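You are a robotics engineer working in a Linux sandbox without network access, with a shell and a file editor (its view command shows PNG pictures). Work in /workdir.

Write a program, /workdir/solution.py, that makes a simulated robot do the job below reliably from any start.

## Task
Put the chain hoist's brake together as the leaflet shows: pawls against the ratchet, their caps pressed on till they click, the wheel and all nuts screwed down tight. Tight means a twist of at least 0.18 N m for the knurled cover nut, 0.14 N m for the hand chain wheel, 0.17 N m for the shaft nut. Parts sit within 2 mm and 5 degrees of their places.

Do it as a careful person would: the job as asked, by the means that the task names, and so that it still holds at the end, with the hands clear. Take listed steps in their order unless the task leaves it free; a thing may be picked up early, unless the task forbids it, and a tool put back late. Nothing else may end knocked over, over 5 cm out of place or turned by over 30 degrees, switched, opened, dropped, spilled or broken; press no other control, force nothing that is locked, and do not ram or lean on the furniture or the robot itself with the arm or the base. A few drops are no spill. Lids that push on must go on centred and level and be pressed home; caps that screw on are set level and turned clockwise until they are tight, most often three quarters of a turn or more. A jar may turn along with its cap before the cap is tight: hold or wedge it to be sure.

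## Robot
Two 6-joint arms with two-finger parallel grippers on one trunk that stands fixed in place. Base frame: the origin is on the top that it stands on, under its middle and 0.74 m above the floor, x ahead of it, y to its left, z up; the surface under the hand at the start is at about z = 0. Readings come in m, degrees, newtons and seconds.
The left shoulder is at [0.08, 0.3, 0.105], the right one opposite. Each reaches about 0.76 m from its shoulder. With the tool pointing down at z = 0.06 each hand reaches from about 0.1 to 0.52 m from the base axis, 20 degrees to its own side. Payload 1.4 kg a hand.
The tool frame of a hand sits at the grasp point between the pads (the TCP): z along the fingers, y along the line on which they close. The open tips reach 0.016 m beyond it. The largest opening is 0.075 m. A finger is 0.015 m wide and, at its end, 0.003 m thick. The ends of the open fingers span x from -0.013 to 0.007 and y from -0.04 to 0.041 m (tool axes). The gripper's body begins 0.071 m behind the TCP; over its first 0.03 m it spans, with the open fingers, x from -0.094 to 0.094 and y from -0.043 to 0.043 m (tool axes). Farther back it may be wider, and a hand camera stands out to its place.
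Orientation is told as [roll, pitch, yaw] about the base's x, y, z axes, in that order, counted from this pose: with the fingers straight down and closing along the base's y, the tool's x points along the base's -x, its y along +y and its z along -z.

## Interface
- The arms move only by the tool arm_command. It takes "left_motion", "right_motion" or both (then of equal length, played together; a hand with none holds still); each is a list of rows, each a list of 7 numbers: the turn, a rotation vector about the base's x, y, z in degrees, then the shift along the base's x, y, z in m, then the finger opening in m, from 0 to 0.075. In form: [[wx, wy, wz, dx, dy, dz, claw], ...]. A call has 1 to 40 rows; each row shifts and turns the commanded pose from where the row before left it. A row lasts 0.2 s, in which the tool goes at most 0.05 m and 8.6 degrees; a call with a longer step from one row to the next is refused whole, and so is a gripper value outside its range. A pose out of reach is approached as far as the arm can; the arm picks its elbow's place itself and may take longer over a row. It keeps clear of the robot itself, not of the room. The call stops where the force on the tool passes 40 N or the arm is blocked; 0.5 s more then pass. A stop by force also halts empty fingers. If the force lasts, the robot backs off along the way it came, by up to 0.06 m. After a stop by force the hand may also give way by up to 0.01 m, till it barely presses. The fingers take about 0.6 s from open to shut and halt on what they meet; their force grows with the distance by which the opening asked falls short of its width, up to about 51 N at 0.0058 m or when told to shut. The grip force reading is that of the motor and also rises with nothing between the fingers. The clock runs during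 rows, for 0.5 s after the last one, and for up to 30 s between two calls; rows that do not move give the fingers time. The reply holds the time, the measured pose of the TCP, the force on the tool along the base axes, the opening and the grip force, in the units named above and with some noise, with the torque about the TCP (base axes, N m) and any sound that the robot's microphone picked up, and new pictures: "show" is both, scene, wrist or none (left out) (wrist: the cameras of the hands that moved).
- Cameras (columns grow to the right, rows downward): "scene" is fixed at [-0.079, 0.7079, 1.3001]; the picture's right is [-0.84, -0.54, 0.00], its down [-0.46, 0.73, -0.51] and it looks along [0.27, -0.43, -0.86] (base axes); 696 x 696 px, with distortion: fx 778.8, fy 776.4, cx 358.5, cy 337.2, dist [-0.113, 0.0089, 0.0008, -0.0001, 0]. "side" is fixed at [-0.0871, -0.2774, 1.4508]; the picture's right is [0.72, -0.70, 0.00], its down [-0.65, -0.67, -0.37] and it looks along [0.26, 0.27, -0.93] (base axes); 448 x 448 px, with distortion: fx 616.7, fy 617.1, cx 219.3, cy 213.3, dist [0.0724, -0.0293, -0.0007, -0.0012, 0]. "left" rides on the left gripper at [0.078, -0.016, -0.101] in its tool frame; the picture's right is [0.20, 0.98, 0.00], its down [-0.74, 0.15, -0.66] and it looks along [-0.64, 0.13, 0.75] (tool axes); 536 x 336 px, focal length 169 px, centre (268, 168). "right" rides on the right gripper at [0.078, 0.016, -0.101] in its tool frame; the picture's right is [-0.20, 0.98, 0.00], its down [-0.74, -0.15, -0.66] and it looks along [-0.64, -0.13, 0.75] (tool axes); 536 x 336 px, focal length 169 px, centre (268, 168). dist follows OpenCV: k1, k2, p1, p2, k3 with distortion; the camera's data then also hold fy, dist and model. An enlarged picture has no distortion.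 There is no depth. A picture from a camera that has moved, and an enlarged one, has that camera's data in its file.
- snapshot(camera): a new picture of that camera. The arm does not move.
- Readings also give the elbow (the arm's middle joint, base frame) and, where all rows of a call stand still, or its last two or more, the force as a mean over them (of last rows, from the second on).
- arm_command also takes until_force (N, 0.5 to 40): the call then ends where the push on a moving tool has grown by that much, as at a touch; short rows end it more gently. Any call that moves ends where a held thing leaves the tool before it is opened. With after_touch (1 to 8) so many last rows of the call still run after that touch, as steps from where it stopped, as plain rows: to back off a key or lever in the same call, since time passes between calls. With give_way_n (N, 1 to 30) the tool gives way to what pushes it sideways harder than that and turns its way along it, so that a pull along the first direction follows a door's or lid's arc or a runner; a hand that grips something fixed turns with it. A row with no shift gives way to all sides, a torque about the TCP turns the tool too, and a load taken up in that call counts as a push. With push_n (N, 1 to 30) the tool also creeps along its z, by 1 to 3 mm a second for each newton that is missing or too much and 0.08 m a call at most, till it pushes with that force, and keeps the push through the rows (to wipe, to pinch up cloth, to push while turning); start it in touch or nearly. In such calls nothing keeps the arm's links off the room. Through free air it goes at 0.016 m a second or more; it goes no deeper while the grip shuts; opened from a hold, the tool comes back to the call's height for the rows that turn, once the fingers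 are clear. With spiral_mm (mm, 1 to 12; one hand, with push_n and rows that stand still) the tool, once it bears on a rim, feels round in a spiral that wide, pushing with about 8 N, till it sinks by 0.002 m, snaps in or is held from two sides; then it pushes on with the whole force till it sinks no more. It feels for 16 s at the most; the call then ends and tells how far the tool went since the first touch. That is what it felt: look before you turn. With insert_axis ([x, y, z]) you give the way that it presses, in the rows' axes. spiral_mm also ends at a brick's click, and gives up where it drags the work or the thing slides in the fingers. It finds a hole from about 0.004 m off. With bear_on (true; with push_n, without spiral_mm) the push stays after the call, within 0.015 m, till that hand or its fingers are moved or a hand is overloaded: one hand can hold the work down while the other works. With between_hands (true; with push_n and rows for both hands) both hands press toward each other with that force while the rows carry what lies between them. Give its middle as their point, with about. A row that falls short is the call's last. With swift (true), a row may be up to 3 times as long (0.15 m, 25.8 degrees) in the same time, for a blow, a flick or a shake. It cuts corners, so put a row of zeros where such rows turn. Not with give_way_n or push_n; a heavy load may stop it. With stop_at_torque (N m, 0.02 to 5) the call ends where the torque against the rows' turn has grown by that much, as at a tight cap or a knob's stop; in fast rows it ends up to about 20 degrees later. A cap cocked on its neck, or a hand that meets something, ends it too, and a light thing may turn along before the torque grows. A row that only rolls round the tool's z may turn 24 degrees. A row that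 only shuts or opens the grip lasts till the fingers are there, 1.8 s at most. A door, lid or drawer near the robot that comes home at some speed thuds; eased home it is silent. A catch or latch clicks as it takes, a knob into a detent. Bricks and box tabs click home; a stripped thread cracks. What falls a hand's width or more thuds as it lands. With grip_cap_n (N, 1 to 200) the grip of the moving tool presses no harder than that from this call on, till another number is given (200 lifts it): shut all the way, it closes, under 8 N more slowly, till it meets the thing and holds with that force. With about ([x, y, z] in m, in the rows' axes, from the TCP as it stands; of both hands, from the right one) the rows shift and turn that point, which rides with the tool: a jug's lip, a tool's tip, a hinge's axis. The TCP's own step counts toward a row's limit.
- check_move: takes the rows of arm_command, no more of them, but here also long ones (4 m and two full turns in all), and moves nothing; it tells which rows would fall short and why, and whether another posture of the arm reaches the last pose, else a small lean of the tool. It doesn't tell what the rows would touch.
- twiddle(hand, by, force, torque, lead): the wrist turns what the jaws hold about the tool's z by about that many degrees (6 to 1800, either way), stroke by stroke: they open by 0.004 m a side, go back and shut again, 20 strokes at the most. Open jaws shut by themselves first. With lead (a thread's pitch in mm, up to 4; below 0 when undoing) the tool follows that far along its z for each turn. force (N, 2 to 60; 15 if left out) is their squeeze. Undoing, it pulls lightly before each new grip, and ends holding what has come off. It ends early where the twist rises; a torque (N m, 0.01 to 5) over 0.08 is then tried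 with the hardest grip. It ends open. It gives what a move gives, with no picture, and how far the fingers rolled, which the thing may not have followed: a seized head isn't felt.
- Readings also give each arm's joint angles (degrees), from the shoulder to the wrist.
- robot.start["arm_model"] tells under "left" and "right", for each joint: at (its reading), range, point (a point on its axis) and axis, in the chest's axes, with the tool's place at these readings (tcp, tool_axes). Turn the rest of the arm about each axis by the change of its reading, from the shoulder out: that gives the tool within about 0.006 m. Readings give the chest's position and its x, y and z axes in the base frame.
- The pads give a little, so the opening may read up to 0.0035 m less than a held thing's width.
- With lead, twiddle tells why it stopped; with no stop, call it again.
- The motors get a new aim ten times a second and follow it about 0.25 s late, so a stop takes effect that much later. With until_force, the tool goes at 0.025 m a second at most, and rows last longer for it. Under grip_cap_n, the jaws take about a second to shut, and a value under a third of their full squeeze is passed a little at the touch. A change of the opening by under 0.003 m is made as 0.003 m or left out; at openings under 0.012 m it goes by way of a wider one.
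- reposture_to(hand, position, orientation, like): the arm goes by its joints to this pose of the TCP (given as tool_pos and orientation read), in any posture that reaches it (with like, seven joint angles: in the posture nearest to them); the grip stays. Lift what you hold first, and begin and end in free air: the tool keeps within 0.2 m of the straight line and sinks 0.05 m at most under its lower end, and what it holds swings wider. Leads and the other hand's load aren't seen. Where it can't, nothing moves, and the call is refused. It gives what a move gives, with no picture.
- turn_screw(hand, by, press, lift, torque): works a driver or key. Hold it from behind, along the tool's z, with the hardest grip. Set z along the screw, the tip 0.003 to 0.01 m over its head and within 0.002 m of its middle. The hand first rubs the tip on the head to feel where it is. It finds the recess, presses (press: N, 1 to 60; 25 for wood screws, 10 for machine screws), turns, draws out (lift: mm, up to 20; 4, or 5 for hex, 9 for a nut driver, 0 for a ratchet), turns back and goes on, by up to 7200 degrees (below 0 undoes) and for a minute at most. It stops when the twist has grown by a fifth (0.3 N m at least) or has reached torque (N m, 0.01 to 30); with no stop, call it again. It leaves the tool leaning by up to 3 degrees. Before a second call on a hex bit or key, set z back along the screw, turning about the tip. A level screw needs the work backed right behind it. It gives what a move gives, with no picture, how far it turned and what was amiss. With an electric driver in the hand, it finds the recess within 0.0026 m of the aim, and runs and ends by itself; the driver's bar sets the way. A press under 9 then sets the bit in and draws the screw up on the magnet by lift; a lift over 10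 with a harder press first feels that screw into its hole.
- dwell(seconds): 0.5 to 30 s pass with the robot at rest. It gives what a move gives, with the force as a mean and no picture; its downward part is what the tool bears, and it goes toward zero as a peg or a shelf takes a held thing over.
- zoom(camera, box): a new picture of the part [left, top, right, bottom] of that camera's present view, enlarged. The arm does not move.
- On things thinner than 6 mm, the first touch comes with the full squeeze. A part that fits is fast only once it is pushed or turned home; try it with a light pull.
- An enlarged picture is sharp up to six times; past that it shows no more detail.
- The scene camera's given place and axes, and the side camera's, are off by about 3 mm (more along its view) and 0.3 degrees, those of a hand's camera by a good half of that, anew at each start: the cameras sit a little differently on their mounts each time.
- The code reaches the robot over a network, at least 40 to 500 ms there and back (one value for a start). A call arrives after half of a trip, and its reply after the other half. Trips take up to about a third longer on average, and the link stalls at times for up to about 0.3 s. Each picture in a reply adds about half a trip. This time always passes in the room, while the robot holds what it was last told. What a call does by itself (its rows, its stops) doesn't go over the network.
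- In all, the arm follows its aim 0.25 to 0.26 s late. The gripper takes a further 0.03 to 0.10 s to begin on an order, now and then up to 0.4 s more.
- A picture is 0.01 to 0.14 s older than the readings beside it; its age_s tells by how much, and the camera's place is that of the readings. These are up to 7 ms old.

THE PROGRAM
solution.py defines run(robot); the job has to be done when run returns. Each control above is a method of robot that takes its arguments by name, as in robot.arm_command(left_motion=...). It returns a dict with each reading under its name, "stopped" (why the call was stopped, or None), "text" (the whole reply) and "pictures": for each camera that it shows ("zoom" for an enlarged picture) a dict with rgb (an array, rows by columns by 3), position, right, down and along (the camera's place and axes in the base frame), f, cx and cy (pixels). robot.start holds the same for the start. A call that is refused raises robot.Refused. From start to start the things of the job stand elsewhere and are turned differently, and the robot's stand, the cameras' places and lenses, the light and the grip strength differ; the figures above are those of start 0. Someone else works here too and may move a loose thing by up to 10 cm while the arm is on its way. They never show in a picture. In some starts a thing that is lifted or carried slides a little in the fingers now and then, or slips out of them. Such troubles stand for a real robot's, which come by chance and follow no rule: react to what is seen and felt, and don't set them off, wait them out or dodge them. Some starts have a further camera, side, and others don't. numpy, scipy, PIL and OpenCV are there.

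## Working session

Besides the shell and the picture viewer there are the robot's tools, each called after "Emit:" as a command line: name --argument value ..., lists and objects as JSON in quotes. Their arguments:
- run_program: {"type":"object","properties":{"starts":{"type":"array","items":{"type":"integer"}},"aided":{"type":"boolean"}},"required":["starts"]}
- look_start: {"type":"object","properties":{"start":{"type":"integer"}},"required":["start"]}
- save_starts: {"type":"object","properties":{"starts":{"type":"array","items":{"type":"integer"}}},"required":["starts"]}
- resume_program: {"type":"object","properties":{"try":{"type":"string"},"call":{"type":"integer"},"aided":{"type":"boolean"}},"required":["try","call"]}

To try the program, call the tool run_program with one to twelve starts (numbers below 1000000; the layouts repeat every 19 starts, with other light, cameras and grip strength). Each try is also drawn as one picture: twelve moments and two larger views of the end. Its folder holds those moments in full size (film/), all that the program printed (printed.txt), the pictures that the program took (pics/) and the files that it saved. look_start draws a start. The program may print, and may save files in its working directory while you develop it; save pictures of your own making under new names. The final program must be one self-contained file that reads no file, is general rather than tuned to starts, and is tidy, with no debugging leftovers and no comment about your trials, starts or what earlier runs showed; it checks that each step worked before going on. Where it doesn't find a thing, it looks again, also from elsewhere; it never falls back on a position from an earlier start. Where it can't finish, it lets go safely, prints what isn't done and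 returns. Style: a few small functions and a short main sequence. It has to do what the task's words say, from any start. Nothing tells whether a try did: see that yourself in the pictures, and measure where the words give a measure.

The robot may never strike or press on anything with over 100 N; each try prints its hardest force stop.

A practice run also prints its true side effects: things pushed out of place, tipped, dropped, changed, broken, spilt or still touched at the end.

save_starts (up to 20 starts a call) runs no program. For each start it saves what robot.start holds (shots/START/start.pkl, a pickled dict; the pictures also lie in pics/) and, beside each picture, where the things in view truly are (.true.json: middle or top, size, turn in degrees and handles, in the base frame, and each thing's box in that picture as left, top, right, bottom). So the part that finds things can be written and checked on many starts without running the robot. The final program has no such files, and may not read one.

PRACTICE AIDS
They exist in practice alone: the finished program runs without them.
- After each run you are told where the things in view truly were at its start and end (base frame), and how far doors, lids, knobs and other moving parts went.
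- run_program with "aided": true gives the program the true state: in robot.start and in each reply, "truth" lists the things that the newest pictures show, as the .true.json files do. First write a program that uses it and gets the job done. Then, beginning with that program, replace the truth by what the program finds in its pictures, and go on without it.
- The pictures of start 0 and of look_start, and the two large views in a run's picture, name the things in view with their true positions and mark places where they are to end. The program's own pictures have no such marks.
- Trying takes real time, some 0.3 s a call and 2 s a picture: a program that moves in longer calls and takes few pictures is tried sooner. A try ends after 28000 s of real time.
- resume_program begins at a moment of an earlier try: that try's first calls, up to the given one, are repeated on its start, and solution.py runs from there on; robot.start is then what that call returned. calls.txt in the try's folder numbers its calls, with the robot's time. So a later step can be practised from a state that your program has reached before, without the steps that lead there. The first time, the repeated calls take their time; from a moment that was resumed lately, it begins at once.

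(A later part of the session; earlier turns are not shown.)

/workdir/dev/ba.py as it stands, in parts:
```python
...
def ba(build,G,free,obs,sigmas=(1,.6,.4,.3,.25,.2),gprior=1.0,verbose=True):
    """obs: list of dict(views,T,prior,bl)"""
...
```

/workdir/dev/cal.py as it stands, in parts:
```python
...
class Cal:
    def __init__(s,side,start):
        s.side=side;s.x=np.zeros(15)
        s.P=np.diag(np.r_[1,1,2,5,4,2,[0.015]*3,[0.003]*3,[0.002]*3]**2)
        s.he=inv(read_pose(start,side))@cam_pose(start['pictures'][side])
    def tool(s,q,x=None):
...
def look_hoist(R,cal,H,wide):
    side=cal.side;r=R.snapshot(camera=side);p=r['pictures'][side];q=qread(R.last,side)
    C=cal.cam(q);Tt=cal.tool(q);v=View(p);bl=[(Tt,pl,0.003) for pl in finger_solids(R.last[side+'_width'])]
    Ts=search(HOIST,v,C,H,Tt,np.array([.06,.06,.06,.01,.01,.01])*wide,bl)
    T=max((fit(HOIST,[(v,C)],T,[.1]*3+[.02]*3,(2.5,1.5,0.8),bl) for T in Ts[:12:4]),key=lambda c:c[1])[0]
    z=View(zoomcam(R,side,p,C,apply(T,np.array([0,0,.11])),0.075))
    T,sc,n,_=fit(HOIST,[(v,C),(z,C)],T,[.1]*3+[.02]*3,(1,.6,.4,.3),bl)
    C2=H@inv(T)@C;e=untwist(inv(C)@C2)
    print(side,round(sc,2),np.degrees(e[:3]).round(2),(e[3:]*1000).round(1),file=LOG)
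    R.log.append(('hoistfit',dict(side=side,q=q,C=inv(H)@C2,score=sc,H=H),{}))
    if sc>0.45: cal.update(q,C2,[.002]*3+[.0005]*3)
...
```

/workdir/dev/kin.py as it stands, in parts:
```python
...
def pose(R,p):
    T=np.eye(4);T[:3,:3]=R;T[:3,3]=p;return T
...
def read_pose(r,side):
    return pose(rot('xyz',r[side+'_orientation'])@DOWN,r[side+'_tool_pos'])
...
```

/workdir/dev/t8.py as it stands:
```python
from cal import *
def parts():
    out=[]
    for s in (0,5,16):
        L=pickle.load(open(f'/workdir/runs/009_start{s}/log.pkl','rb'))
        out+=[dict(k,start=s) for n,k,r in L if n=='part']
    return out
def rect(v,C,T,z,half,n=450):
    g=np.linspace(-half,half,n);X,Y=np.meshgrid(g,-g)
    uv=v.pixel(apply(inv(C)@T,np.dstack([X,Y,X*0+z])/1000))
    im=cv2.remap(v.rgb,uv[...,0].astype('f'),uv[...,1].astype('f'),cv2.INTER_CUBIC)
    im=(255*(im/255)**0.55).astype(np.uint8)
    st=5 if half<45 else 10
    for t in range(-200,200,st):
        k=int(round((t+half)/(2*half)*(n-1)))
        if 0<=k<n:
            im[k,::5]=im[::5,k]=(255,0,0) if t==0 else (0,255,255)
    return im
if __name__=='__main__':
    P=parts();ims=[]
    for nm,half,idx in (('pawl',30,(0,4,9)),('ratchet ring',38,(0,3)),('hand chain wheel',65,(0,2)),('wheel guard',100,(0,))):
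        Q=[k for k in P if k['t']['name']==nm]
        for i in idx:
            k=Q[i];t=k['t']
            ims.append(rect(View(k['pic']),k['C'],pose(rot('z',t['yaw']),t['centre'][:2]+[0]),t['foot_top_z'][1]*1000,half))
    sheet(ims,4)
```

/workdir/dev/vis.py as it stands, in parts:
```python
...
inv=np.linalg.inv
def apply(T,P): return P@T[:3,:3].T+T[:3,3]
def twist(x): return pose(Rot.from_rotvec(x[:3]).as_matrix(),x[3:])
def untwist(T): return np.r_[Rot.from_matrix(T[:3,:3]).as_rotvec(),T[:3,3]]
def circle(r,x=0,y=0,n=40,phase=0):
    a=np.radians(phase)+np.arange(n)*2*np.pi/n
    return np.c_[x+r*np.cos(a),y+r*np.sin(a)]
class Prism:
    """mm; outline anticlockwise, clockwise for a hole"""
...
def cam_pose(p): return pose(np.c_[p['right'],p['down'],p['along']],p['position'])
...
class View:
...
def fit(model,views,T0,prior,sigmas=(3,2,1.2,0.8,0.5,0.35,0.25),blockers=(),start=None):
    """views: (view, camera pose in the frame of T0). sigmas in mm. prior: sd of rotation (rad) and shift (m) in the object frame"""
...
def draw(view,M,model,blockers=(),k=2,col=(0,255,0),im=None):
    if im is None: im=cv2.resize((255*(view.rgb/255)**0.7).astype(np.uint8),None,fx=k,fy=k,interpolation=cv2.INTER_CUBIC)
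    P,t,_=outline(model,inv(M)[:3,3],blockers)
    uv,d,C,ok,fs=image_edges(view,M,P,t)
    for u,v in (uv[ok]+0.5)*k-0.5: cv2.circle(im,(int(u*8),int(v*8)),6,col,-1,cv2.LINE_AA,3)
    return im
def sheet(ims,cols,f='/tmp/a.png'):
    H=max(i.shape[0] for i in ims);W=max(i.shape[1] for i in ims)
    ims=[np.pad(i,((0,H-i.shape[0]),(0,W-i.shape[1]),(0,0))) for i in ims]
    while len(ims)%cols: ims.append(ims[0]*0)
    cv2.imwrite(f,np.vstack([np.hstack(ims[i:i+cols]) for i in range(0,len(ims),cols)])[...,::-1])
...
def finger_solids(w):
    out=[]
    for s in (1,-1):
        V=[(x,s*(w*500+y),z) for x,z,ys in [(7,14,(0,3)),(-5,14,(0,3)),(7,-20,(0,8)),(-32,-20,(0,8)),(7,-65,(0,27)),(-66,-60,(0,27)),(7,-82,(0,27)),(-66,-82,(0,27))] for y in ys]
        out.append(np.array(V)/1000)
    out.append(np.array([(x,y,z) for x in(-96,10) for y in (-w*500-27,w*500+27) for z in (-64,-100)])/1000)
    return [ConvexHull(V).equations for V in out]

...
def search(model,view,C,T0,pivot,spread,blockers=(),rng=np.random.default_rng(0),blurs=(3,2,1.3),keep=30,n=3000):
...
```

View /tmp/a.png

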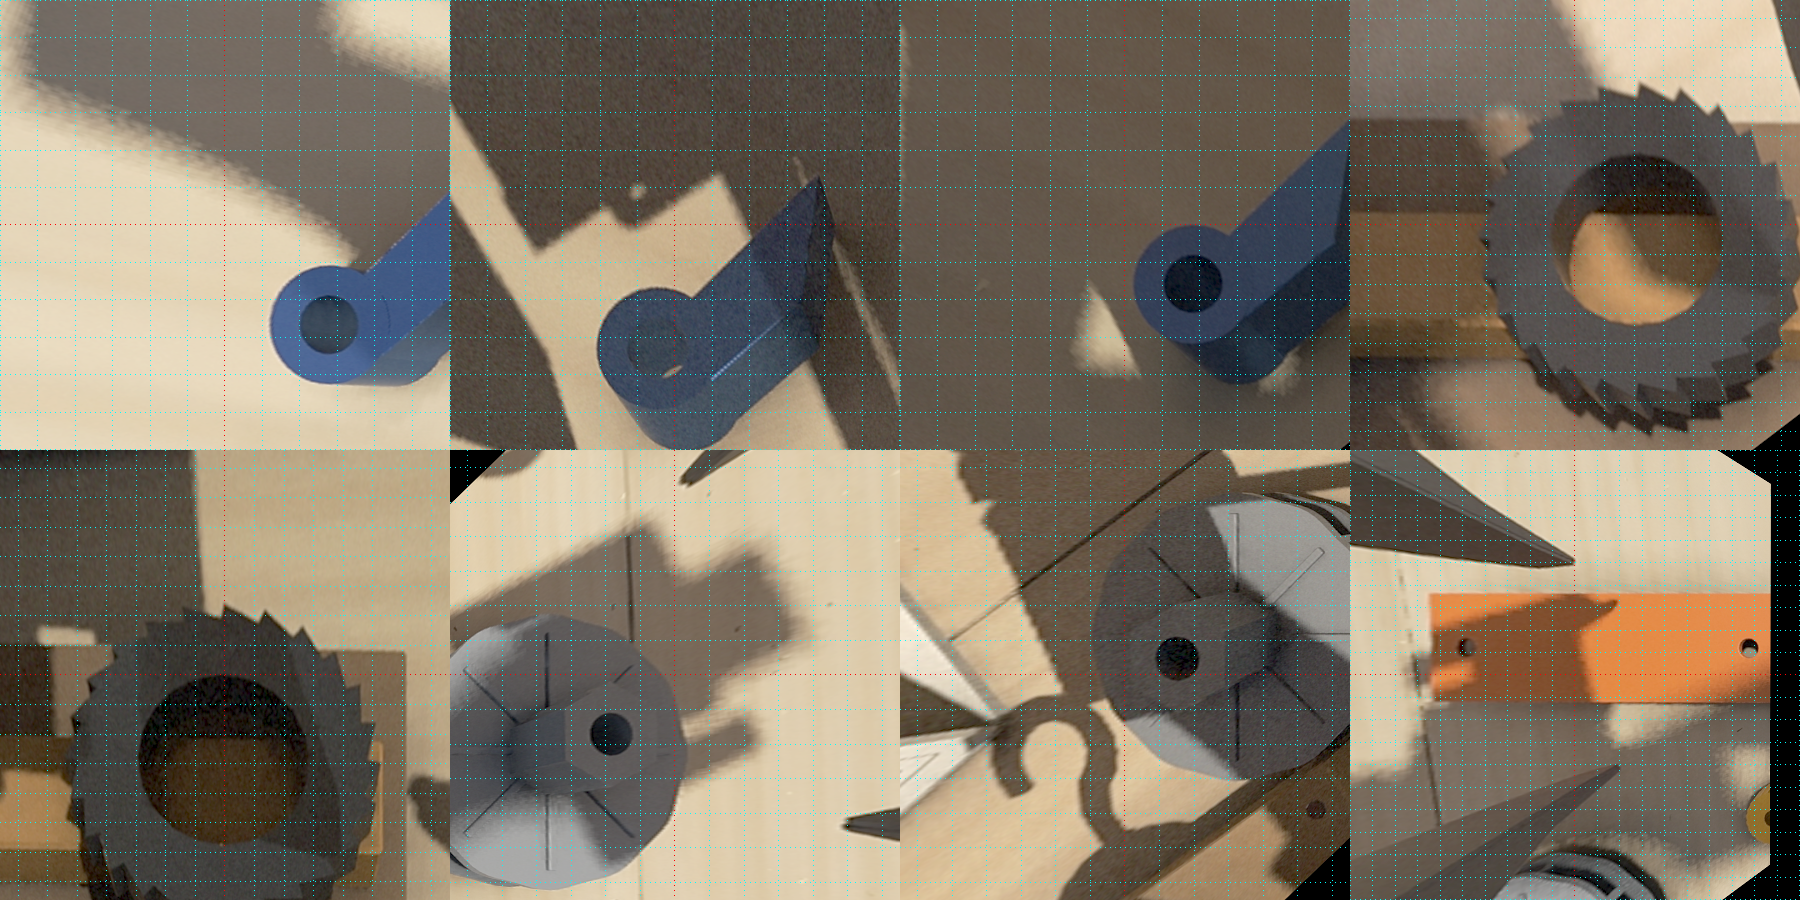

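```bash
cd /workdir; cat > dev/t9.py <<'E'
from t8 import *
from ba import *
import sys
def hole(r,z,x=0,y=0): return Prism(circle(r,x,y)[::-1],z-1,z)
def ring(G):
    return [Prism(circle(G['r']),0,G['h']),hole(G['b'],G['h'])]
def hub(G):
    return [Prism(circle(G['r']),0,G['h']),Prism(circle(G['r2']),G['h'],G['h2']),hole(G['b'],G['h3'])]
def ratchet(G):
    n=24;xy=np.stack([circle(G['r'],n=n,phase=0),circle(G['ri'],n=n,phase=G['ph'])],1)[:,::-1].reshape(-1,2)
    return [Prism(xy,0,G['h']),hole(G['b'],G['h'])]
def pawl(G):
    a=np.radians(np.linspace(G['a0'],360+G['a1'],30))
    xy=np.vstack([G['r']*np.c_[np.cos(a),np.sin(a)],[G['cx'],G['cy']],[G['tx'],G['ty']]])
    return [Prism(xy,0,G['h']),hole(G['b'],G['h'])]
def cap(G): return [Prism(circle(G['r']),0,G['h1']),Prism(circle(G['r2']),G['h']-0.1,G['h'],False)]
def nut(G): return [Prism(circle(G['r'],n=6,phase=30),0,G['h']),hole(G['b'],G['h'])]
def box(x,y,y0=0): return [(x,y0-y),(x,y0+y),(-x,y0+y),(-x,y0-y)]
def guard(G): return [Prism(box(G['x'],G['y']),G['h1'],G['h']),Prism(box(G['x2'],G['y']),0,G['h1'],top=False),hole(G['b'],G['h'],70),hole(G['b'],G['h'],-70)]
def wheel(G): return [Prism(circle(G['r'],n=6,phase=30),G['h1'],G['h']),hole(G['b'],G['h']),Prism(circle(G['R'],n=60),G['h1']-G['t'],G['h1'])]
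SPEC={'brake hub':(hub,dict(r=26,h=5,r2=11,h2=17,h3=18,b=7.4),['r']),'friction disc':(ring,dict(r=26,h=3,b=11.4),['r']),'bronze bush':(ring,dict(r=15.5,h=6,b=11.4),['r']),
'ratchet ring':(ratchet,dict(r=29,ri=26,ph=0.01,h=6,b=16),['r']),'check washer':(ring,dict(r=13,h=4,b=5.4),['r']),
'pawl':(pawl,dict(r=8.5,a0=55,a1=-44,cx=20.7,cy=5.6,tx=23.6,ty=25,h=8,b=4.3),['h','tx']),'pawl cap':(cap,dict(r=7.5,h1=10.5,r2=6.2,h=12),['r']),
'knurled cover nut':(ring,dict(r=13.1,h=13,b=4.2),['h']),'shaft nut':(nut,dict(r=13.86,h=11,b=5.2),['r']),
'wheel guard':(guard,dict(x=88,y=27,h1=14.5,h=17,x2=60,b=4.5),[]),'hand chain wheel':(wheel,dict(r=18.5,h1=25,h=39,b=7.2,R=52,t=3),['R'])}
if __name__=='__main__':
  P=parts();ims=[];out=[]
  for nm,(build,G,fixed) in SPEC.items():
    if len(sys.argv)>1 and nm not in sys.argv[1:]: continue
    obs=[];M=build(G)
    for k in P:
        t=k['t']
        if t['name']!=nm: continue
        v=View(k['pic']);C=k['C'].copy();C[2,3]+=0.007
        T0=pose(rot('z',t['yaw']),t['centre'][:2]+[round(t['foot_top_z'][0],3)])
        if nm=='pawl': T0=T0@pose(np.eye(3),[-.0075,-.0082,0])
        tool=k['tool'].copy();tool[2,3]+=0.007
        bl=[(tool,pl,0.003) for pl in finger_solids(0.075)]
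        sc=v.K[0,0]/np.linalg.norm(C[:3,3]-T0[:3,3])/1000
        yw=0.12 if nm=='ratchet ring' else 0.02
        try:
            Ts=search(M,v,C,T0,T0,np.array([.005,.005,yw,.006,.006,.002]),bl,blurs=(2*sc,1*sc,.5*sc),n=1500)
            T,s,n,_=max((fit(M,[(v,C)],T,[.02,.02,.1,.01,.01,.005],(1.5,1,.6,.4),bl) for T in Ts[:12:3]),key=lambda c:c[1])
        except Exception as e: continue
        obs.append(dict(views=[(v,C)],T=T,T0=T0,prior=[.01,.01,.2,.02,.02,.01],bl=bl,k=k,s=s))
    print(nm,np.round([o['s'] for o in obs],2))
    top=max(o['s'] for o in obs);obs=[o for o in obs if o['s']>0.55*top]
    G=ba(build,G,[k for k in G if k not in fixed],obs,sigmas=(1.2,.8,.5,.3,.2,.15,.15),gprior=2)
    for o in obs: out.append((o['k']['start'],o['k']['side'],o['k']['q'],nm,o['T0'],inv(o['T'])@o['views'][0][1]))
    o=obs[len(obs)//2];v,C=o['views'][0];ims.append(draw(v,inv(C)@o['T'],build(G),k=1))
    print('   dz',np.round([(o['T'][2,3]-o['T0'][2,3])*1000 for o in obs],1))
  pickle.dump(out,open('/tmp/partobs.pkl','wb'))
  sheet(ims,3)
E
cd dev; time python3 t9.py
```

```text
brake hub [0.64 0.62 0.63 0.62 0.62 0.61 0.66 0.68]
0.817 h=6.04(0.06) r2=10.99(0.02) h2=16.19(0.07) h3=17.55(0.07) b=7.03(0.03)
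   dz [-3.2 -2.  -3.1 -3.  -1.9 -3.4 -2.4 -4. ]
friction disc [0.83 0.85 0.8  0.84 0.87 0.8  0.83 0.84 0.76 0.86 0.85 0.83 0.85 0.86 0.83 0.9  0.89 0.85]
0.775 h=3.02(0.03) b=11.41(0.02)
   dz [-4.2 -3.1 -3.7 -4.1 -2.8 -4.2 -3.9 -2.8 -4.7 -4.6 -3.1 -5.2 -3.7 -3.8 -5.4 -4.5 -3.7 -5.1]
bronze bush [0.79 0.78 0.77 0.77 0.82 0.71 0.77 0.74]
0.732 h=6.17(0.07) b=11.77(0.03)
   dz [ -9.6  -8.3 -10.3  -9.2  -7.  -11.4  -7.7 -10.7]
ratchet ring [0.4  0.42 0.49 0.51 0.51 0.5  0.52]
0.439 ri=28.95(0.04) ph=0.03(0.09) h=5.01(0.06) b=15.69(0.03)
   dz [-0.8 -0.1 -1.2 -1.8 -2.5 -1.3 -1.8]
check washer [0.91 0.89 0.9  0.93 0.92 0.95 0.95]
0.901 h=4.03(0.07) b=5.20(0.03)
   dz [-0.7 -2.6 -3.1 -2.3 -4.3 -1.1 -3.5]
pawl [0.83 0.84 0.82 0.84 0.81 0.84 0.82 0.83 0.86 0.88 0.8  0.81 0.79]
0.76 r=8.98(0.06) a0=55.52(0.55) a1=-43.13(1.86) cx=20.86(0.12) cy=7.08(0.18) ty=26.05(0.28) b=4.41(0.03)
   dz [-6.4 -4.8 -6.8 -7.6 -4.8 -4.7 -6.6 -6.2 -6.2 -7.2 -5.1 -6.7 -6.6]
pawl cap [0.84 0.81 0.84 0.84 0.79 0.79 0.84 0.83 0.81 0.82 0.76 0.83]
0.794 h1=10.54(0.07) r2=7.51(0.03) h=10.54(0.08)
   dz [-5.6 -6.1 -4.8 -2.3 -3.8 -3.9 -4.  -3.8 -4.3 -4.4 -4.4 -3.6]
knurled cover nut [0.82 0.86 0.83 0.81 0.82 0.8  0.77 0.83 0.79 0.84 0.78 0.76 0.8  0.78 0.75 0.8 ]
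0.727 r=14.67(0.07) b=4.60(0.03)
   dz [-15.7 -14.7 -14.  -15.3 -12.2 -13.3 -13.4 -12.9 -12.9 -11.  -15.2 -16.  -14.6 -13.9 -14.7 -13.7]
shaft nut [0.   0.   0.96 0.88 0.81 0.89]
0.85 h=10.96(0.11) b=5.22(0.04)
   dz [-1.4 -0.8  1.5 -0.5]
wheel guard [0.83 0.76 0.75 0.77 0.72 0.72 0.77 0.81 0.67]
0.762 x=87.94(0.08) y=26.83(0.08) h1=16.15(0.09) h=16.21(0.09) x2=60.03(0.08) b=4.58(0.03)
   dz [-4.7 -5.4 -3.5 -3.3 -2.8 -0.5 -3.3 -3.7 -2.6]
hand chain wheel [0.55 0.56 0.59 0.5  0.51]
0.508 r=16.97(0.04) h1=24.55(1.35) h=39.30(1.35) b=6.75(0.05) t=1.07(0.08)
   dz [-1.8 -1.9  0.4 -0.2 -0.3]
real	0m20.502s
user	0m23.824s
sys	0m0.920s
```

View /tmp/a.png

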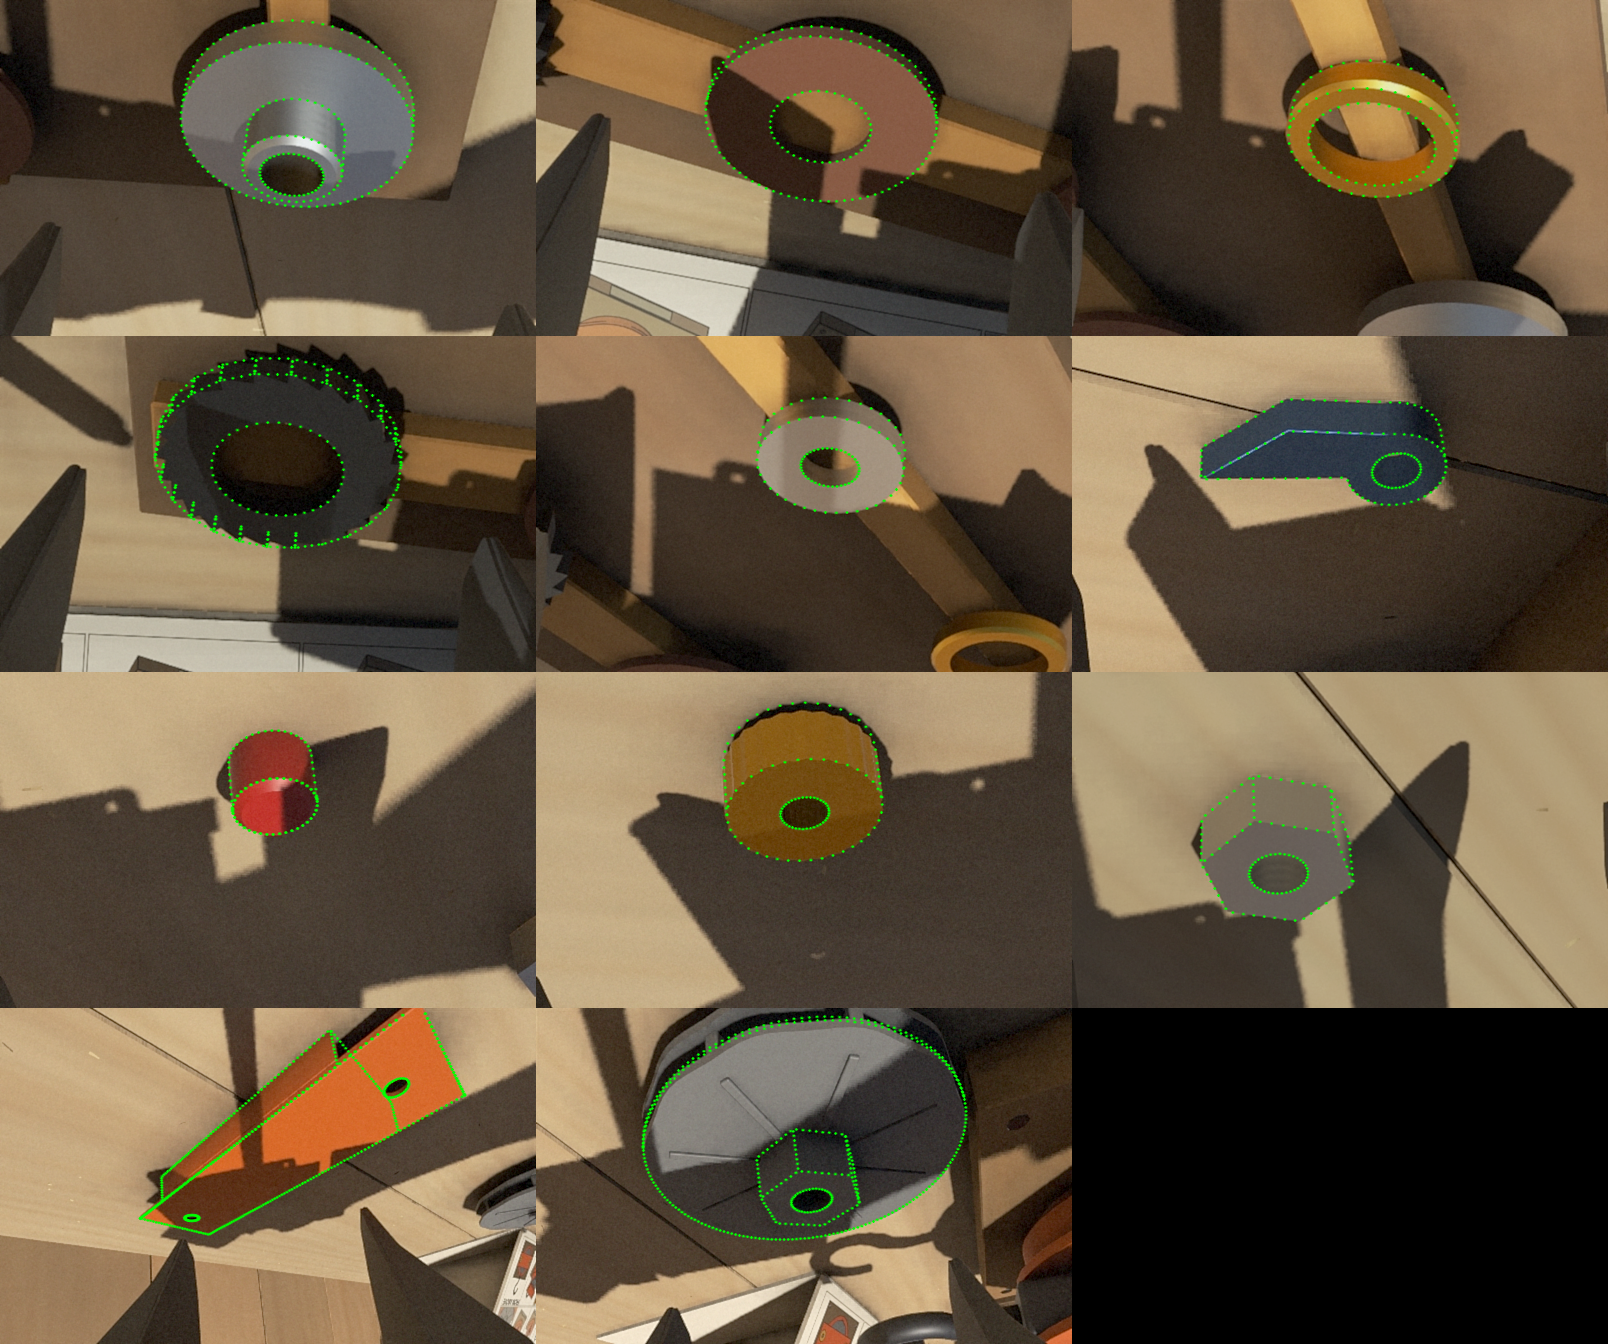

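```bash
cd /workdir; cat > dev/t10.py <<'E'
from cal import *
from scipy.optimize import least_squares
import sys
PO=pickle.load(open('/tmp/partobs.pkl','rb'))
names=sorted({o[3] for o in PO})
HO=[];HE={};HS={}
S=(0,5,16)
for s in S:
    L=pickle.load(open(f'/workdir/runs/009_start{s}/log.pkl','rb'))
    for side in SIGN: HE[s,side]=inv(read_pose(L[0][2],side))@cam_pose(L[0][2]['pictures'][side])
    for n,k,r in L:
        if n=='hoistfit': HO.append((s,k['side'],k['q'],k['C']));HS[s]=k['H']
def rv(v):
    v=np.atleast_2d(v);return Rot.from_rotvec(v).as_matrix()
def fkv(side,Q,E):
    s=SIGN[side]
    P=np.array([[0.06,0.3*s,0.064],[0.08,0.3*s,0.105],[0.08,0.3*s,0.369],[0.325,0.3*s,0.429],[0.325,0.3*s,0.355],[0.325,0.3*s,0.32]])
    A=np.array([[0,0,-s],[0,1,0],[0,1,0],[0,1,0],[s,0,0],[0,0,s]],float)
    T=np.tile(np.eye(4),(len(Q),1,1));D=np.radians(Q-[0,0,90,90,90,0])
    for i in range(6):
        R=rv(D[:,i:i+1]*A[i]);M=np.tile(np.eye(4),(len(Q),1,1));M[:,:3,:3]=R;M[:,:3,3]=P[i]-R@P[i]
        T=T@pose(np.eye(3),P[i])@twist(E[i])@pose(np.eye(3),-P[i])@M
    return T@pose(DOWN,[0.281,0.3*s,0.1887])
def grav(Q):
    a=np.radians(Q[:,1]);b=np.radians(Q[:,1]+Q[:,2]-90);c=np.radians(Q[:,1]+Q[:,2]+Q[:,3]-180)
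    t4=-np.sin(c);t3=np.cos(b)+0.3*t4;t2=t3+1.2*np.sin(a)
    return np.c_[0*a,t2,t3,t4,np.sin(np.radians(Q[:,4]-90)),0*a]
mode=sys.argv[1]
keys=[(s,side) for s in S for side in SIGN]
NA=6+6+36+6+6
pri=np.r_[[5]*6,[.3]*3,[2]*3,np.array(([.3]*3+[1]*3)*6)*(1 if 'link' in mode else 1e-4),[1 if 'grav' in mode else 1e-4]*6,[1 if 'gain' in mode else 1e-4]*6]
if 'base' in mode: pri[12:18]=[.5,.5,1e-4,10,10,10]
PRI=np.r_[np.tile(pri,6),[10,10,1]*3,20,0.5,[5]*len(names)]
def f(x,raw=False):
    out=[];ho=[];po=[]
    g=x[6*NA:];sc=dict(zip(names,1+g[11:]/100))
    for j,(s,side) in enumerate(keys):
        a=x[j*NA:(j+1)*NA];E=a[12:48].reshape(6,6)*np.r_[[np.pi/180]*3,[.001]*3]
        def cams(Q):
            Q=np.array(Q);return fkv(side,Q+a[:6]+a[48:54]*grav(Q)+a[54:60]*(Q-[20,10,90,60,90,0])/60,E)@twist(np.r_[np.radians(a[6:9]),a[9:12]/1000])@HE[s,side]
        h=g[3*S.index(s):];H=pose(np.eye(3),np.r_[h[:2],g[9]]/1000)@HS[s]@pose(rot('z',h[2]),[0,0,0])
        O=[o for o in HO if o[:2]==(s,side)]
        for C,o in zip(cams([o[2] for o in O]),O):
            Ch=o[3].copy();Ch[:3,3]=(Ch[:3,3]-[0,0,.076])*(1+g[10]/100)+[0,0,.076]
            e=untwist(inv(C)@H@Ch);ho.append(np.r_[np.degrees(e[:3]),e[3:]*1000])
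        O=[o for o in PO if o[:2]==(s,side)]
        for C,o in zip(cams([o[2] for o in O]),O):
            top={'knurled cover nut':.013,'hand chain wheel':.039,'wheel guard':.017}.get(o[3],0)
            M=inv(o[5]);p=apply(M,np.array([0,0,top]))*sc[o[3]];P=apply(o[4],np.array([0,0,top]))
            po.append((apply(C,p)-P)*1000)
    if raw: return np.array(ho),np.array(po)
    return np.r_[(np.array(ho)/[.1,.1,.1,.4,.4,.4]).ravel(),np.ravel(po)/.7]
act=PRI>1e-3
def F(y):
    x=np.zeros(len(PRI));x[act]=y*PRI[act];return np.r_[f(x),y]
s=least_squares(F,np.zeros(act.sum()),loss='soft_l1',max_nfev=8)
x=np.zeros(len(PRI));x[act]=s.x*PRI[act]
ho,po=f(x,1);print(mode,'cost',round(s.cost),'hoist rms',ho.std(0).round(2),'part mad',np.median(np.abs(po),0).round(2))
for j,k in enumerate(keys):
    a=x[j*NA:(j+1)*NA];print(k,a[:6].round(1),'he',a[9:12].round(1),'base',a[12:18].round(1),'g',a[49:53].round(1),a[54:].round(1))
g=x[6*NA:];print(g[:11].round(2),{n[:9]:round(v,1) for n,v in zip(names,g[11:].tolist())})
E
cd dev; time (python3 t10.py off & python3 t10.py base; wait;  python3 t10.py base+grav & python3 t10.py base+grav+gain; wait)
```

```text
off cost 1347 hoist rms [0.51 0.37 0.59 1.2  1.66 2.55] part mad [2.19 1.8  0.98]
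(0, 'left') [-0.3  0.6 -0.5 -0.4 -1.5  0.2] he [-0.2  0.1  0. ] base [0. 0. 0. 0. 0. 0.] g [0. 0. 0. 0.] [0. 0. 0. 0. 0. 0.]
(0, 'right') [ 0.1  0.4 -0.2  0.9  2.3 -0.3] he [ 0.  0. -0.] base [0. 0. 0. 0. 0. 0.] g [0. 0. 0. 0.] [0. 0. 0. 0. 0. 0.]
(5, 'left') [ 0.4  1.3 -0.5  1.   0.5 -1.7] he [-0.1 -0.  -0. ] base [0. 0. 0. 0. 0. 0.] g [0. 0. 0. 0.] [0. 0. 0. 0. 0. 0.]
(5, 'right') [ 0.3 -0.6  0.2 -0.6 -0.5  1.9] he [ 0.2  0.  -0. ] base [0. 0. 0. 0. 0. 0.] g [0. 0. 0. 0.] [0. 0. 0. 0. 0. 0.]
(16, 'left') [-0.6  0.2 -0.3 -1.  -1.6  0.5] he [-0.  0. -0.] base [0. 0. 0. 0. 0. 0.] g [0. 0. 0. 0.] [0. 0. 0. 0. 0. 0.]
(16, 'right') [ 0.9  0.2 -0.3 -1.6  0.8 -3.2] he [-0.  -0.1  0. ] base [0. 0. 0. 0. 0. 0.] g [0. 0. 0. 0.] [0. 0. 0. 0. 0. 0.]
[-1.63  5.03  0.03 -1.36 -2.09  0.14 -5.76  0.85 -0.1   9.82  0.05] {'brake hub': -0.1, 'bronze bu': -2.0, 'check was': 0.3, 'friction ': -1.0, 'hand chai': 1.2, 'knurled c': -4.0, 'pawl': -0.9, 'pawl cap': -0.2, 'ratchet r': 0.7, 'shaft nut': 0.6, 'wheel gua': 0.3}
base cost 1522 hoist rms [0.58 0.44 0.87 1.18 1.41 3.01] part mad [2.08 1.65 1.27]
(0, 'left') [-0.3  0.7 -0.4 -0.6 -1.4  0.3] he [-0.1  0.   0. ] base [ 0.   0.   0.  -0.2 -0.7  0.6] g [0. 0. 0. 0.] [0. 0. 0. 0. 0. 0.]
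(0, 'right') [-0.1  0.1  0.1  0.9  1.9 -0.5] he [ 0.  0. -0.] base [-0.  -0.   0.   0.9  0.3  0.6] g [0. 0. 0. 0.] [0. 0. 0. 0. 0. 0.]
(5, 'left') [ 0.3  0.6  0.   0.8  0.6 -1.7] he [-0.  0. -0.] base [ 0.  -0.   0.   2.5 -1.1  0.9] g [0. 0. 0. 0.] [0. 0. 0. 0. 0. 0.]
(5, 'right') [-0.1 -0.4 -0.1 -0.7 -0.5  1.6] he [ 0.1  0.  -0. ] base [-0.  -0.   0.  -3.   0.  -0.6] g [0. 0. 0. 0.] [0. 0. 0. 0. 0. 0.]
(16, 'left') [-0.8  0.3 -0.4 -0.9 -1.7  0.3] he [-0.  0. -0.] base [-0.   0.   0.   0.1 -0.9  0.6] g [0. 0. 0. 0.] [0. 0. 0. 0. 0. 0.]
(16, 'right') [ 0.5  0.  -0.4 -1.4  0.3 -2.7] he [-0.  -0.1  0. ] base [ 0.   0.   0.  -0.5  0.5 -0.3] g [0. 0. 0. 0.] [0. 0. 0. 0. 0. 0.]
[-1.02  3.46  0.   -0.69 -1.83  0.12 -4.25  0.76 -0.08 10.58  0.03] {'brake hub': -0.2, 'bronze bu': -1.6, 'check was': 0.2, 'friction ': -0.7, 'hand chai': 0.8, 'knurled c': -2.6, 'pawl': -0.6, 'pawl cap': 0.0, 'ratchet r': 0.5, 'shaft nut': 0.4, 'wheel gua': 0.3}
base+grav cost 1222 hoist rms [0.42 0.36 0.59 1.08 1.15 2.68] part mad [1.79 1.45 0.91]
(0, 'left') [-0.4  0.7 -0.4 -0.5 -1.5  0.1] he [-0.2  0.1  0. ] base [ 0.   0.   0.  -0.4 -0.7  0.8] g [ 0. -0. -0.  0.] [0. 0. 0. 0. 0. 0.]
(0, 'right') [ 0.2  0.1  0.   0.9  2.3 -0.5] he [ 0.1  0.  -0. ] base [-0.  -0.   0.   1.1  0.6  0.6] g [ 0.1  0.   0.  -0. ] [0. 0. 0. 0. 0. 0.]
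(5, 'left') [ 0.4  0.9 -0.   1.2  0.6 -1.6] he [-0.  0. -0.] base [ 0.  -0.   0.   3.6 -1.   1. ] g [ 0.1  0.   0.  -0. ] [0. 0. 0. 0. 0. 0.]
(5, 'right') [-0.2 -0.4 -0.  -0.9 -0.6  1.5] he [ 0.1 -0.  -0. ] base [-0.  -0.   0.  -3.7 -0.3 -0.8] g [ 0. -0. -0. -0.] [0. 0. 0. 0. 0. 0.]
(16, 'left') [-0.8  0.2 -0.3 -1.  -1.6  0.2] he [ 0.  0. -0.] base [-0.   0.   0.  -0.6 -1.1  0.7] g [ 0. -0. -0. -0.] [0. 0. 0. 0. 0. 0.]
(16, 'right') [ 0.7  0.1 -0.3 -1.6  0.6 -3.5] he [-0.  -0.1  0. ] base [-0.  -0.   0.  -1.1  0.7 -0.2] g [-0. -0. -0. -0.] [0. 0. 0. 0. 0. 0.]
[-1.24  4.39  0.02 -0.3  -2.11  0.11 -5.19  0.71 -0.1  10.38  0.04] {'brake hub': -0.0, 'bronze bu': -1.8, 'check was': 0.3, 'friction ': -0.7, 'hand chai': 1.1, 'knurled c': -3.5, 'pawl': -0.9, 'pawl cap': -0.1, 'ratchet r': 0.7, 'shaft nut': 0.5, 'wheel gua': 0.3}
base+grav+gain cost 1193 hoist rms [0.41 0.35 0.59 1.07 1.08 2.74] part mad [1.7  1.34 0.93]
(0, 'left') [-0.4  0.7 -0.4 -0.5 -1.5  0.1] he [-0.2  0.1  0. ] base [ 0.   0.   0.  -0.3 -0.7  0.9] g [ 0. -0. -0.  0.] [ 0.1 -0.   0.1 -0.   0.  -0. ]
(0, 'right') [ 0.2  0.1  0.1  0.9  2.2 -0.5] he [ 0.1  0.  -0. ] base [-0.  -0.   0.   1.1  0.6  0.5] g [ 0.1  0.   0.  -0. ] [-0.1  0.  -0.1  0.  -0.   0. ]
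(5, 'left') [ 0.4  0.9 -0.   1.1  0.7 -1.6] he [-0.  0. -0.] base [ 0.  -0.   0.   3.4 -0.9  1. ] g [ 0.1  0.   0.  -0. ] [-0.2 -0.  -0.   0.  -0.  -0. ]
(5, 'right') [-0.2 -0.4 -0.  -0.9 -0.6  1.6] he [ 0.1 -0.  -0. ] base [-0.  -0.   0.  -3.6 -0.3 -0.8] g [ 0. -0. -0. -0.] [ 0.1  0.  -0.  -0.  -0.   0. ]
(16, 'left') [-0.8  0.2 -0.3 -1.  -1.6  0.2] he [ 0.  0. -0.] base [-0.   0.   0.  -0.5 -1.1  0.7] g [ 0. -0. -0. -0.] [ 0.   0.   0.1 -0.  -0.   0. ]
(16, 'right') [ 0.7  0.1 -0.3 -1.6  0.6 -3.5] he [-0.  -0.1  0. ] base [-0.   0.   0.  -1.   0.7 -0.2] g [-0. -0. -0. -0.] [ 0.1 -0.   0.1 -0.  -0.  -0. ]
[-1.26  4.26  0.02 -0.29 -2.    0.12 -5.14  0.74 -0.1  10.41  0.04] {'brake hub': -0.1, 'bronze bu': -1.8, 'check was': 0.3, 'friction ': -0.7, 'hand chai': 1.0, 'knurled c': -3.4, 'pawl': -0.9, 'pawl cap': -0.1, 'ratchet r': 0.6, 'shaft nut': 0.5, 'wheel gua': 0.3}
real	0m28.568s
user	0m52.340s
sys	0m0.514s
```

```bash
cd /workdir/dev; python3 - <<'E'
s=open('t10.py').read()
s=s.replace("s=least_squares(F,np.zeros(act.sum()),loss='soft_l1',max_nfev=8)","""y=np.zeros(act.sum())
for it in range(3):
    r=F(y);J=np.array([(F(y+d)-r)/1e-4 for d in np.eye(len(y))*1e-4]).T
    d=np.zeros(len(y));w=np.ones(len(r))
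    for k in range(10):
        d=-np.linalg.solve(J.T@(J*w[:,None]),J.T@(w*r));w=1/(1+((r+J@d)/2.5)**2);w[-len(y):]=1
    y+=d
s=type('s',(),dict(x=y,cost=np.log1p(F(y)**2).sum()))""")
open('t10.py','w').write(s)
E
export OMP_NUM_THREADS=1 OPENBLAS_NUM_THREADS=1; time (python3 t10.py off >/tmp/1 & python3 t10.py base >/tmp/2; wait;  python3 t10.py base+grav >/tmp/3 & python3 t10.py base+grav+link >/tmp/4; wait); cat /tmp/[1234] | sed 's/\[0. 0. 0. 0. 0. 0.\]//g'
```

```text
off cost 591 hoist rms [0.11 0.1  0.15 0.72 1.04 1.13] part mad [0.56 1.42 0.72]
(0, 'left') [-0.6 -0.2 -0.7  0.7 -1.6  0.1] he [-1.6  0.9  6.3] base  g [0. 0. 0. 0.] 
(0, 'right') [ 0.9  0.7 -0.3  0.6  3.   0.6] he [-1.9 -1.1  1.9] base  g [0. 0. 0. 0.] 
(5, 'left') [ 0.6  1.5 -0.7  1.2  0.6 -1.3] he [-1.5 -0.8  1.2] base  g [0. 0. 0. 0.] 
(5, 'right') [ 0.  -1.  -0.3 -0.1 -1.   1.5] he [ 3.4 -1.2  6.1] base  g [0. 0. 0. 0.] 
(16, 'left') [-0.2 -0.8  0.7 -1.1 -1.5  1.4] he [ 0.5  0.2 -0.3] base  g [0. 0. 0. 0.] 
(16, 'right') [ 1.9 -0.6  3.  -4.6  1.2 -4.1] he [-5.7 -1.6 -6.2] base  g [0. 0. 0. 0.] 
[ -1.8   11.01   0.26  -2.28  -5.6    0.28 -11.99   2.72   0.53  10.61  -0.61] {'brake hub': -0.2, 'bronze bu': -5.2, 'check was': -0.1, 'friction ': -1.1, 'hand chai': 1.4, 'knurled c': -9.6, 'pawl': -2.9, 'pawl cap': -2.4, 'ratchet r': 0.5, 'shaft nut': 0.7, 'wheel gua': -2.1}
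base cost 215 hoist rms [0.07 0.06 0.07 0.38 0.26 0.33] part mad [0.33 0.42 0.41]
(0, 'left') [-0.7  0.5 -0.6  0.4 -2.1  0.2] he [-3.   0.6  1.9] base [ 0.1 -0.7  0.  -1.4  1.9 -4.2] g [0. 0. 0. 0.] 
(0, 'right') [0.6 0.8 0.4 0.8 2.4 0.7] he [ 0.8 -0.7 -1. ] base [-0.1 -1.   0.   5.1  2.5 -1.3] g [0. 0. 0. 0.] 
(5, 'left') [ 0.1  0.4  0.8  1.5  0.  -1.5] he [ 0.4 -0.6 -0.5] base [ 0.1 -1.1  0.  10.  -0.1 -3.2] g [0. 0. 0. 0.] 
(5, 'right') [-0.1  0.6  0.3 -2.3 -1.   1.7] he [-1.8 -1.6 -0.4] base [ 0.2 -0.6  0.  -7.7 -3.3 -1.2] g [0. 0. 0. 0.] 
(16, 'left') [-0.6  0.3 -0.3 -1.3 -2.2  0.7] he [-0.3 -0.2 -0.9] base [ 0.4 -0.6  0.  -6.8  2.  -2.2] g [0. 0. 0. 0.] 
(16, 'right') [ 0.2  0.4 -0.1 -2.6  0.9 -4.8] he [-2.8 -1.7  1.2] base [ -0.1  -0.8   0.  -10.7   4.2  -3.2] g [0. 0. 0. 0.] 
[ -3.47  10.23   0.23  -1.12   0.67   0.2  -14.55   0.3   -0.08   8.91  -0.08] {'brake hub': 0.1, 'bronze bu': -4.7, 'check was': 0.2, 'friction ': -0.3, 'hand chai': 3.1, 'knurled c': -8.1, 'pawl': -2.6, 'pawl cap': -1.0, 'ratchet r': 1.4, 'shaft nut': 0.5, 'wheel gua': -0.2}
base+grav cost 189 hoist rms [0.06 0.05 0.06 0.34 0.22 0.26] part mad [0.32 0.37 0.28]
(0, 'left') [-0.7 -0.  -0.4 -0.  -2.1  0.2] he [-2.5  0.6  1.8] base [ 0.2 -0.7  0.  -1.8  1.9 -3.8] g [0.3 0.1 0.2 0.3] 
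(0, 'right') [ 0.6 -0.1 -0.2  0.6  2.4  0.7] he [ 1.4 -0.7 -0. ] base [-0.1 -1.   0.   5.4  2.5 -0.8] g [0.4 0.9 0.1 0. ] 
(5, 'left') [ 0.1  0.2  0.3  1.2 -0.  -1.5] he [ 0.5 -0.7  0.1] base [ 0.1 -1.1  0.   9.6  0.1 -2. ] g [ 0.2  0.7  0.4 -0.4] 
(5, 'right') [-0.1 -0.3  0.5 -2.4 -1.   1.7] he [-1.2 -1.6  0.8] base [ 0.  -0.6  0.  -7.6 -3.  -0.5] g [ 0.3  0.   0.6 -0.1] 
(16, 'left') [-0.7 -0.1 -0.1 -1.4 -2.3  0.7] he [ 0.1 -0.3 -0.7] base [ 0.4 -0.6  0.  -7.1  1.8 -2.4] g [ 0.3 -0.1  0.3  0. ] 
(16, 'right') [ 0.1 -0.1  0.2 -2.8  0.9 -4.8] he [-2.8 -1.7  1.6] base [ -0.2  -0.9   0.  -10.8   4.4  -3. ] g [ 0.2 -0.1  0.5 -0.3] 
[ -3.85   9.65   0.27  -1.72   0.4    0.18 -14.91   0.28  -0.07   8.04   0.14] {'brake hub': 0.3, 'bronze bu': -4.5, 'check was': 0.4, 'friction ': -0.0, 'hand chai': 3.2, 'knurled c': -7.9, 'pawl': -2.4, 'pawl cap': -1.0, 'ratchet r': 1.6, 'shaft nut': 0.6, 'wheel gua': 0.1}
base+grav+link cost 178 hoist rms [0.06 0.05 0.05 0.31 0.19 0.27] part mad [0.31 0.4  0.26]
(0, 'left') [-0.6  0.1 -0.4 -0.2 -1.8  0.1] he [-2.6  0.3  1. ] base [ 0.1 -0.5  0.  -1.4  2.4 -2.2] g [0.2 0.1 0.3 0.3] 
(0, 'right') [ 0.6 -0.2  0.   0.5  2.1  0.6] he [ 1.4 -0.8  0.1] base [-0.  -0.9  0.   5.3  2.6  0. ] g [ 0.4  0.8  0.1 -0.1] 
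(5, 'left') [ 0.3  0.1  0.2  1.1  0.2 -1.7] he [ 0.5 -0.7  0. ] base [ 0.  -0.8  0.   9.6  0.5 -1. ] g [ 0.1  0.8  0.3 -0.4] 
(5, 'right') [-0.1 -0.5  0.7 -2.5 -0.9  1.5] he [-1.1 -1.4  0.9] base [ 0.  -0.5  0.  -7.6 -3.   0.3] g [ 0.4  0.1  0.6 -0.1] 
(16, 'left') [-0.4 -0.3 -0.2 -1.4 -2.5  0.7] he [ 0.1 -0.2 -0.3] base [ 0.4 -0.4  0.  -6.8  2.  -2.2] g [ 0.3 -0.   0.4 -0.1] 
(16, 'right') [ 0.2 -0.   0.3 -2.7  0.8 -4.8] he [-3.  -1.5  1. ] base [ -0.1  -0.9   0.  -10.8   4.3  -2.7] g [ 0.2 -0.1  0.5 -0.3] 
[ -3.55  10.22   0.36  -1.35   0.77   0.14 -15.03   0.38  -0.25   8.29   0.16] {'brake hub': 0.3, 'bronze bu': -4.4, 'check was': 0.5, 'friction ': -0.0, 'hand chai': 3.2, 'knurled c': -7.9, 'pawl': -2.4, 'pawl cap': -1.1, 'ratchet r': 1.7, 'shaft nut': 0.6, 'wheel gua': 0.0}
real	0m11.291s
user	0m17.666s
sys	0m0.339s
```

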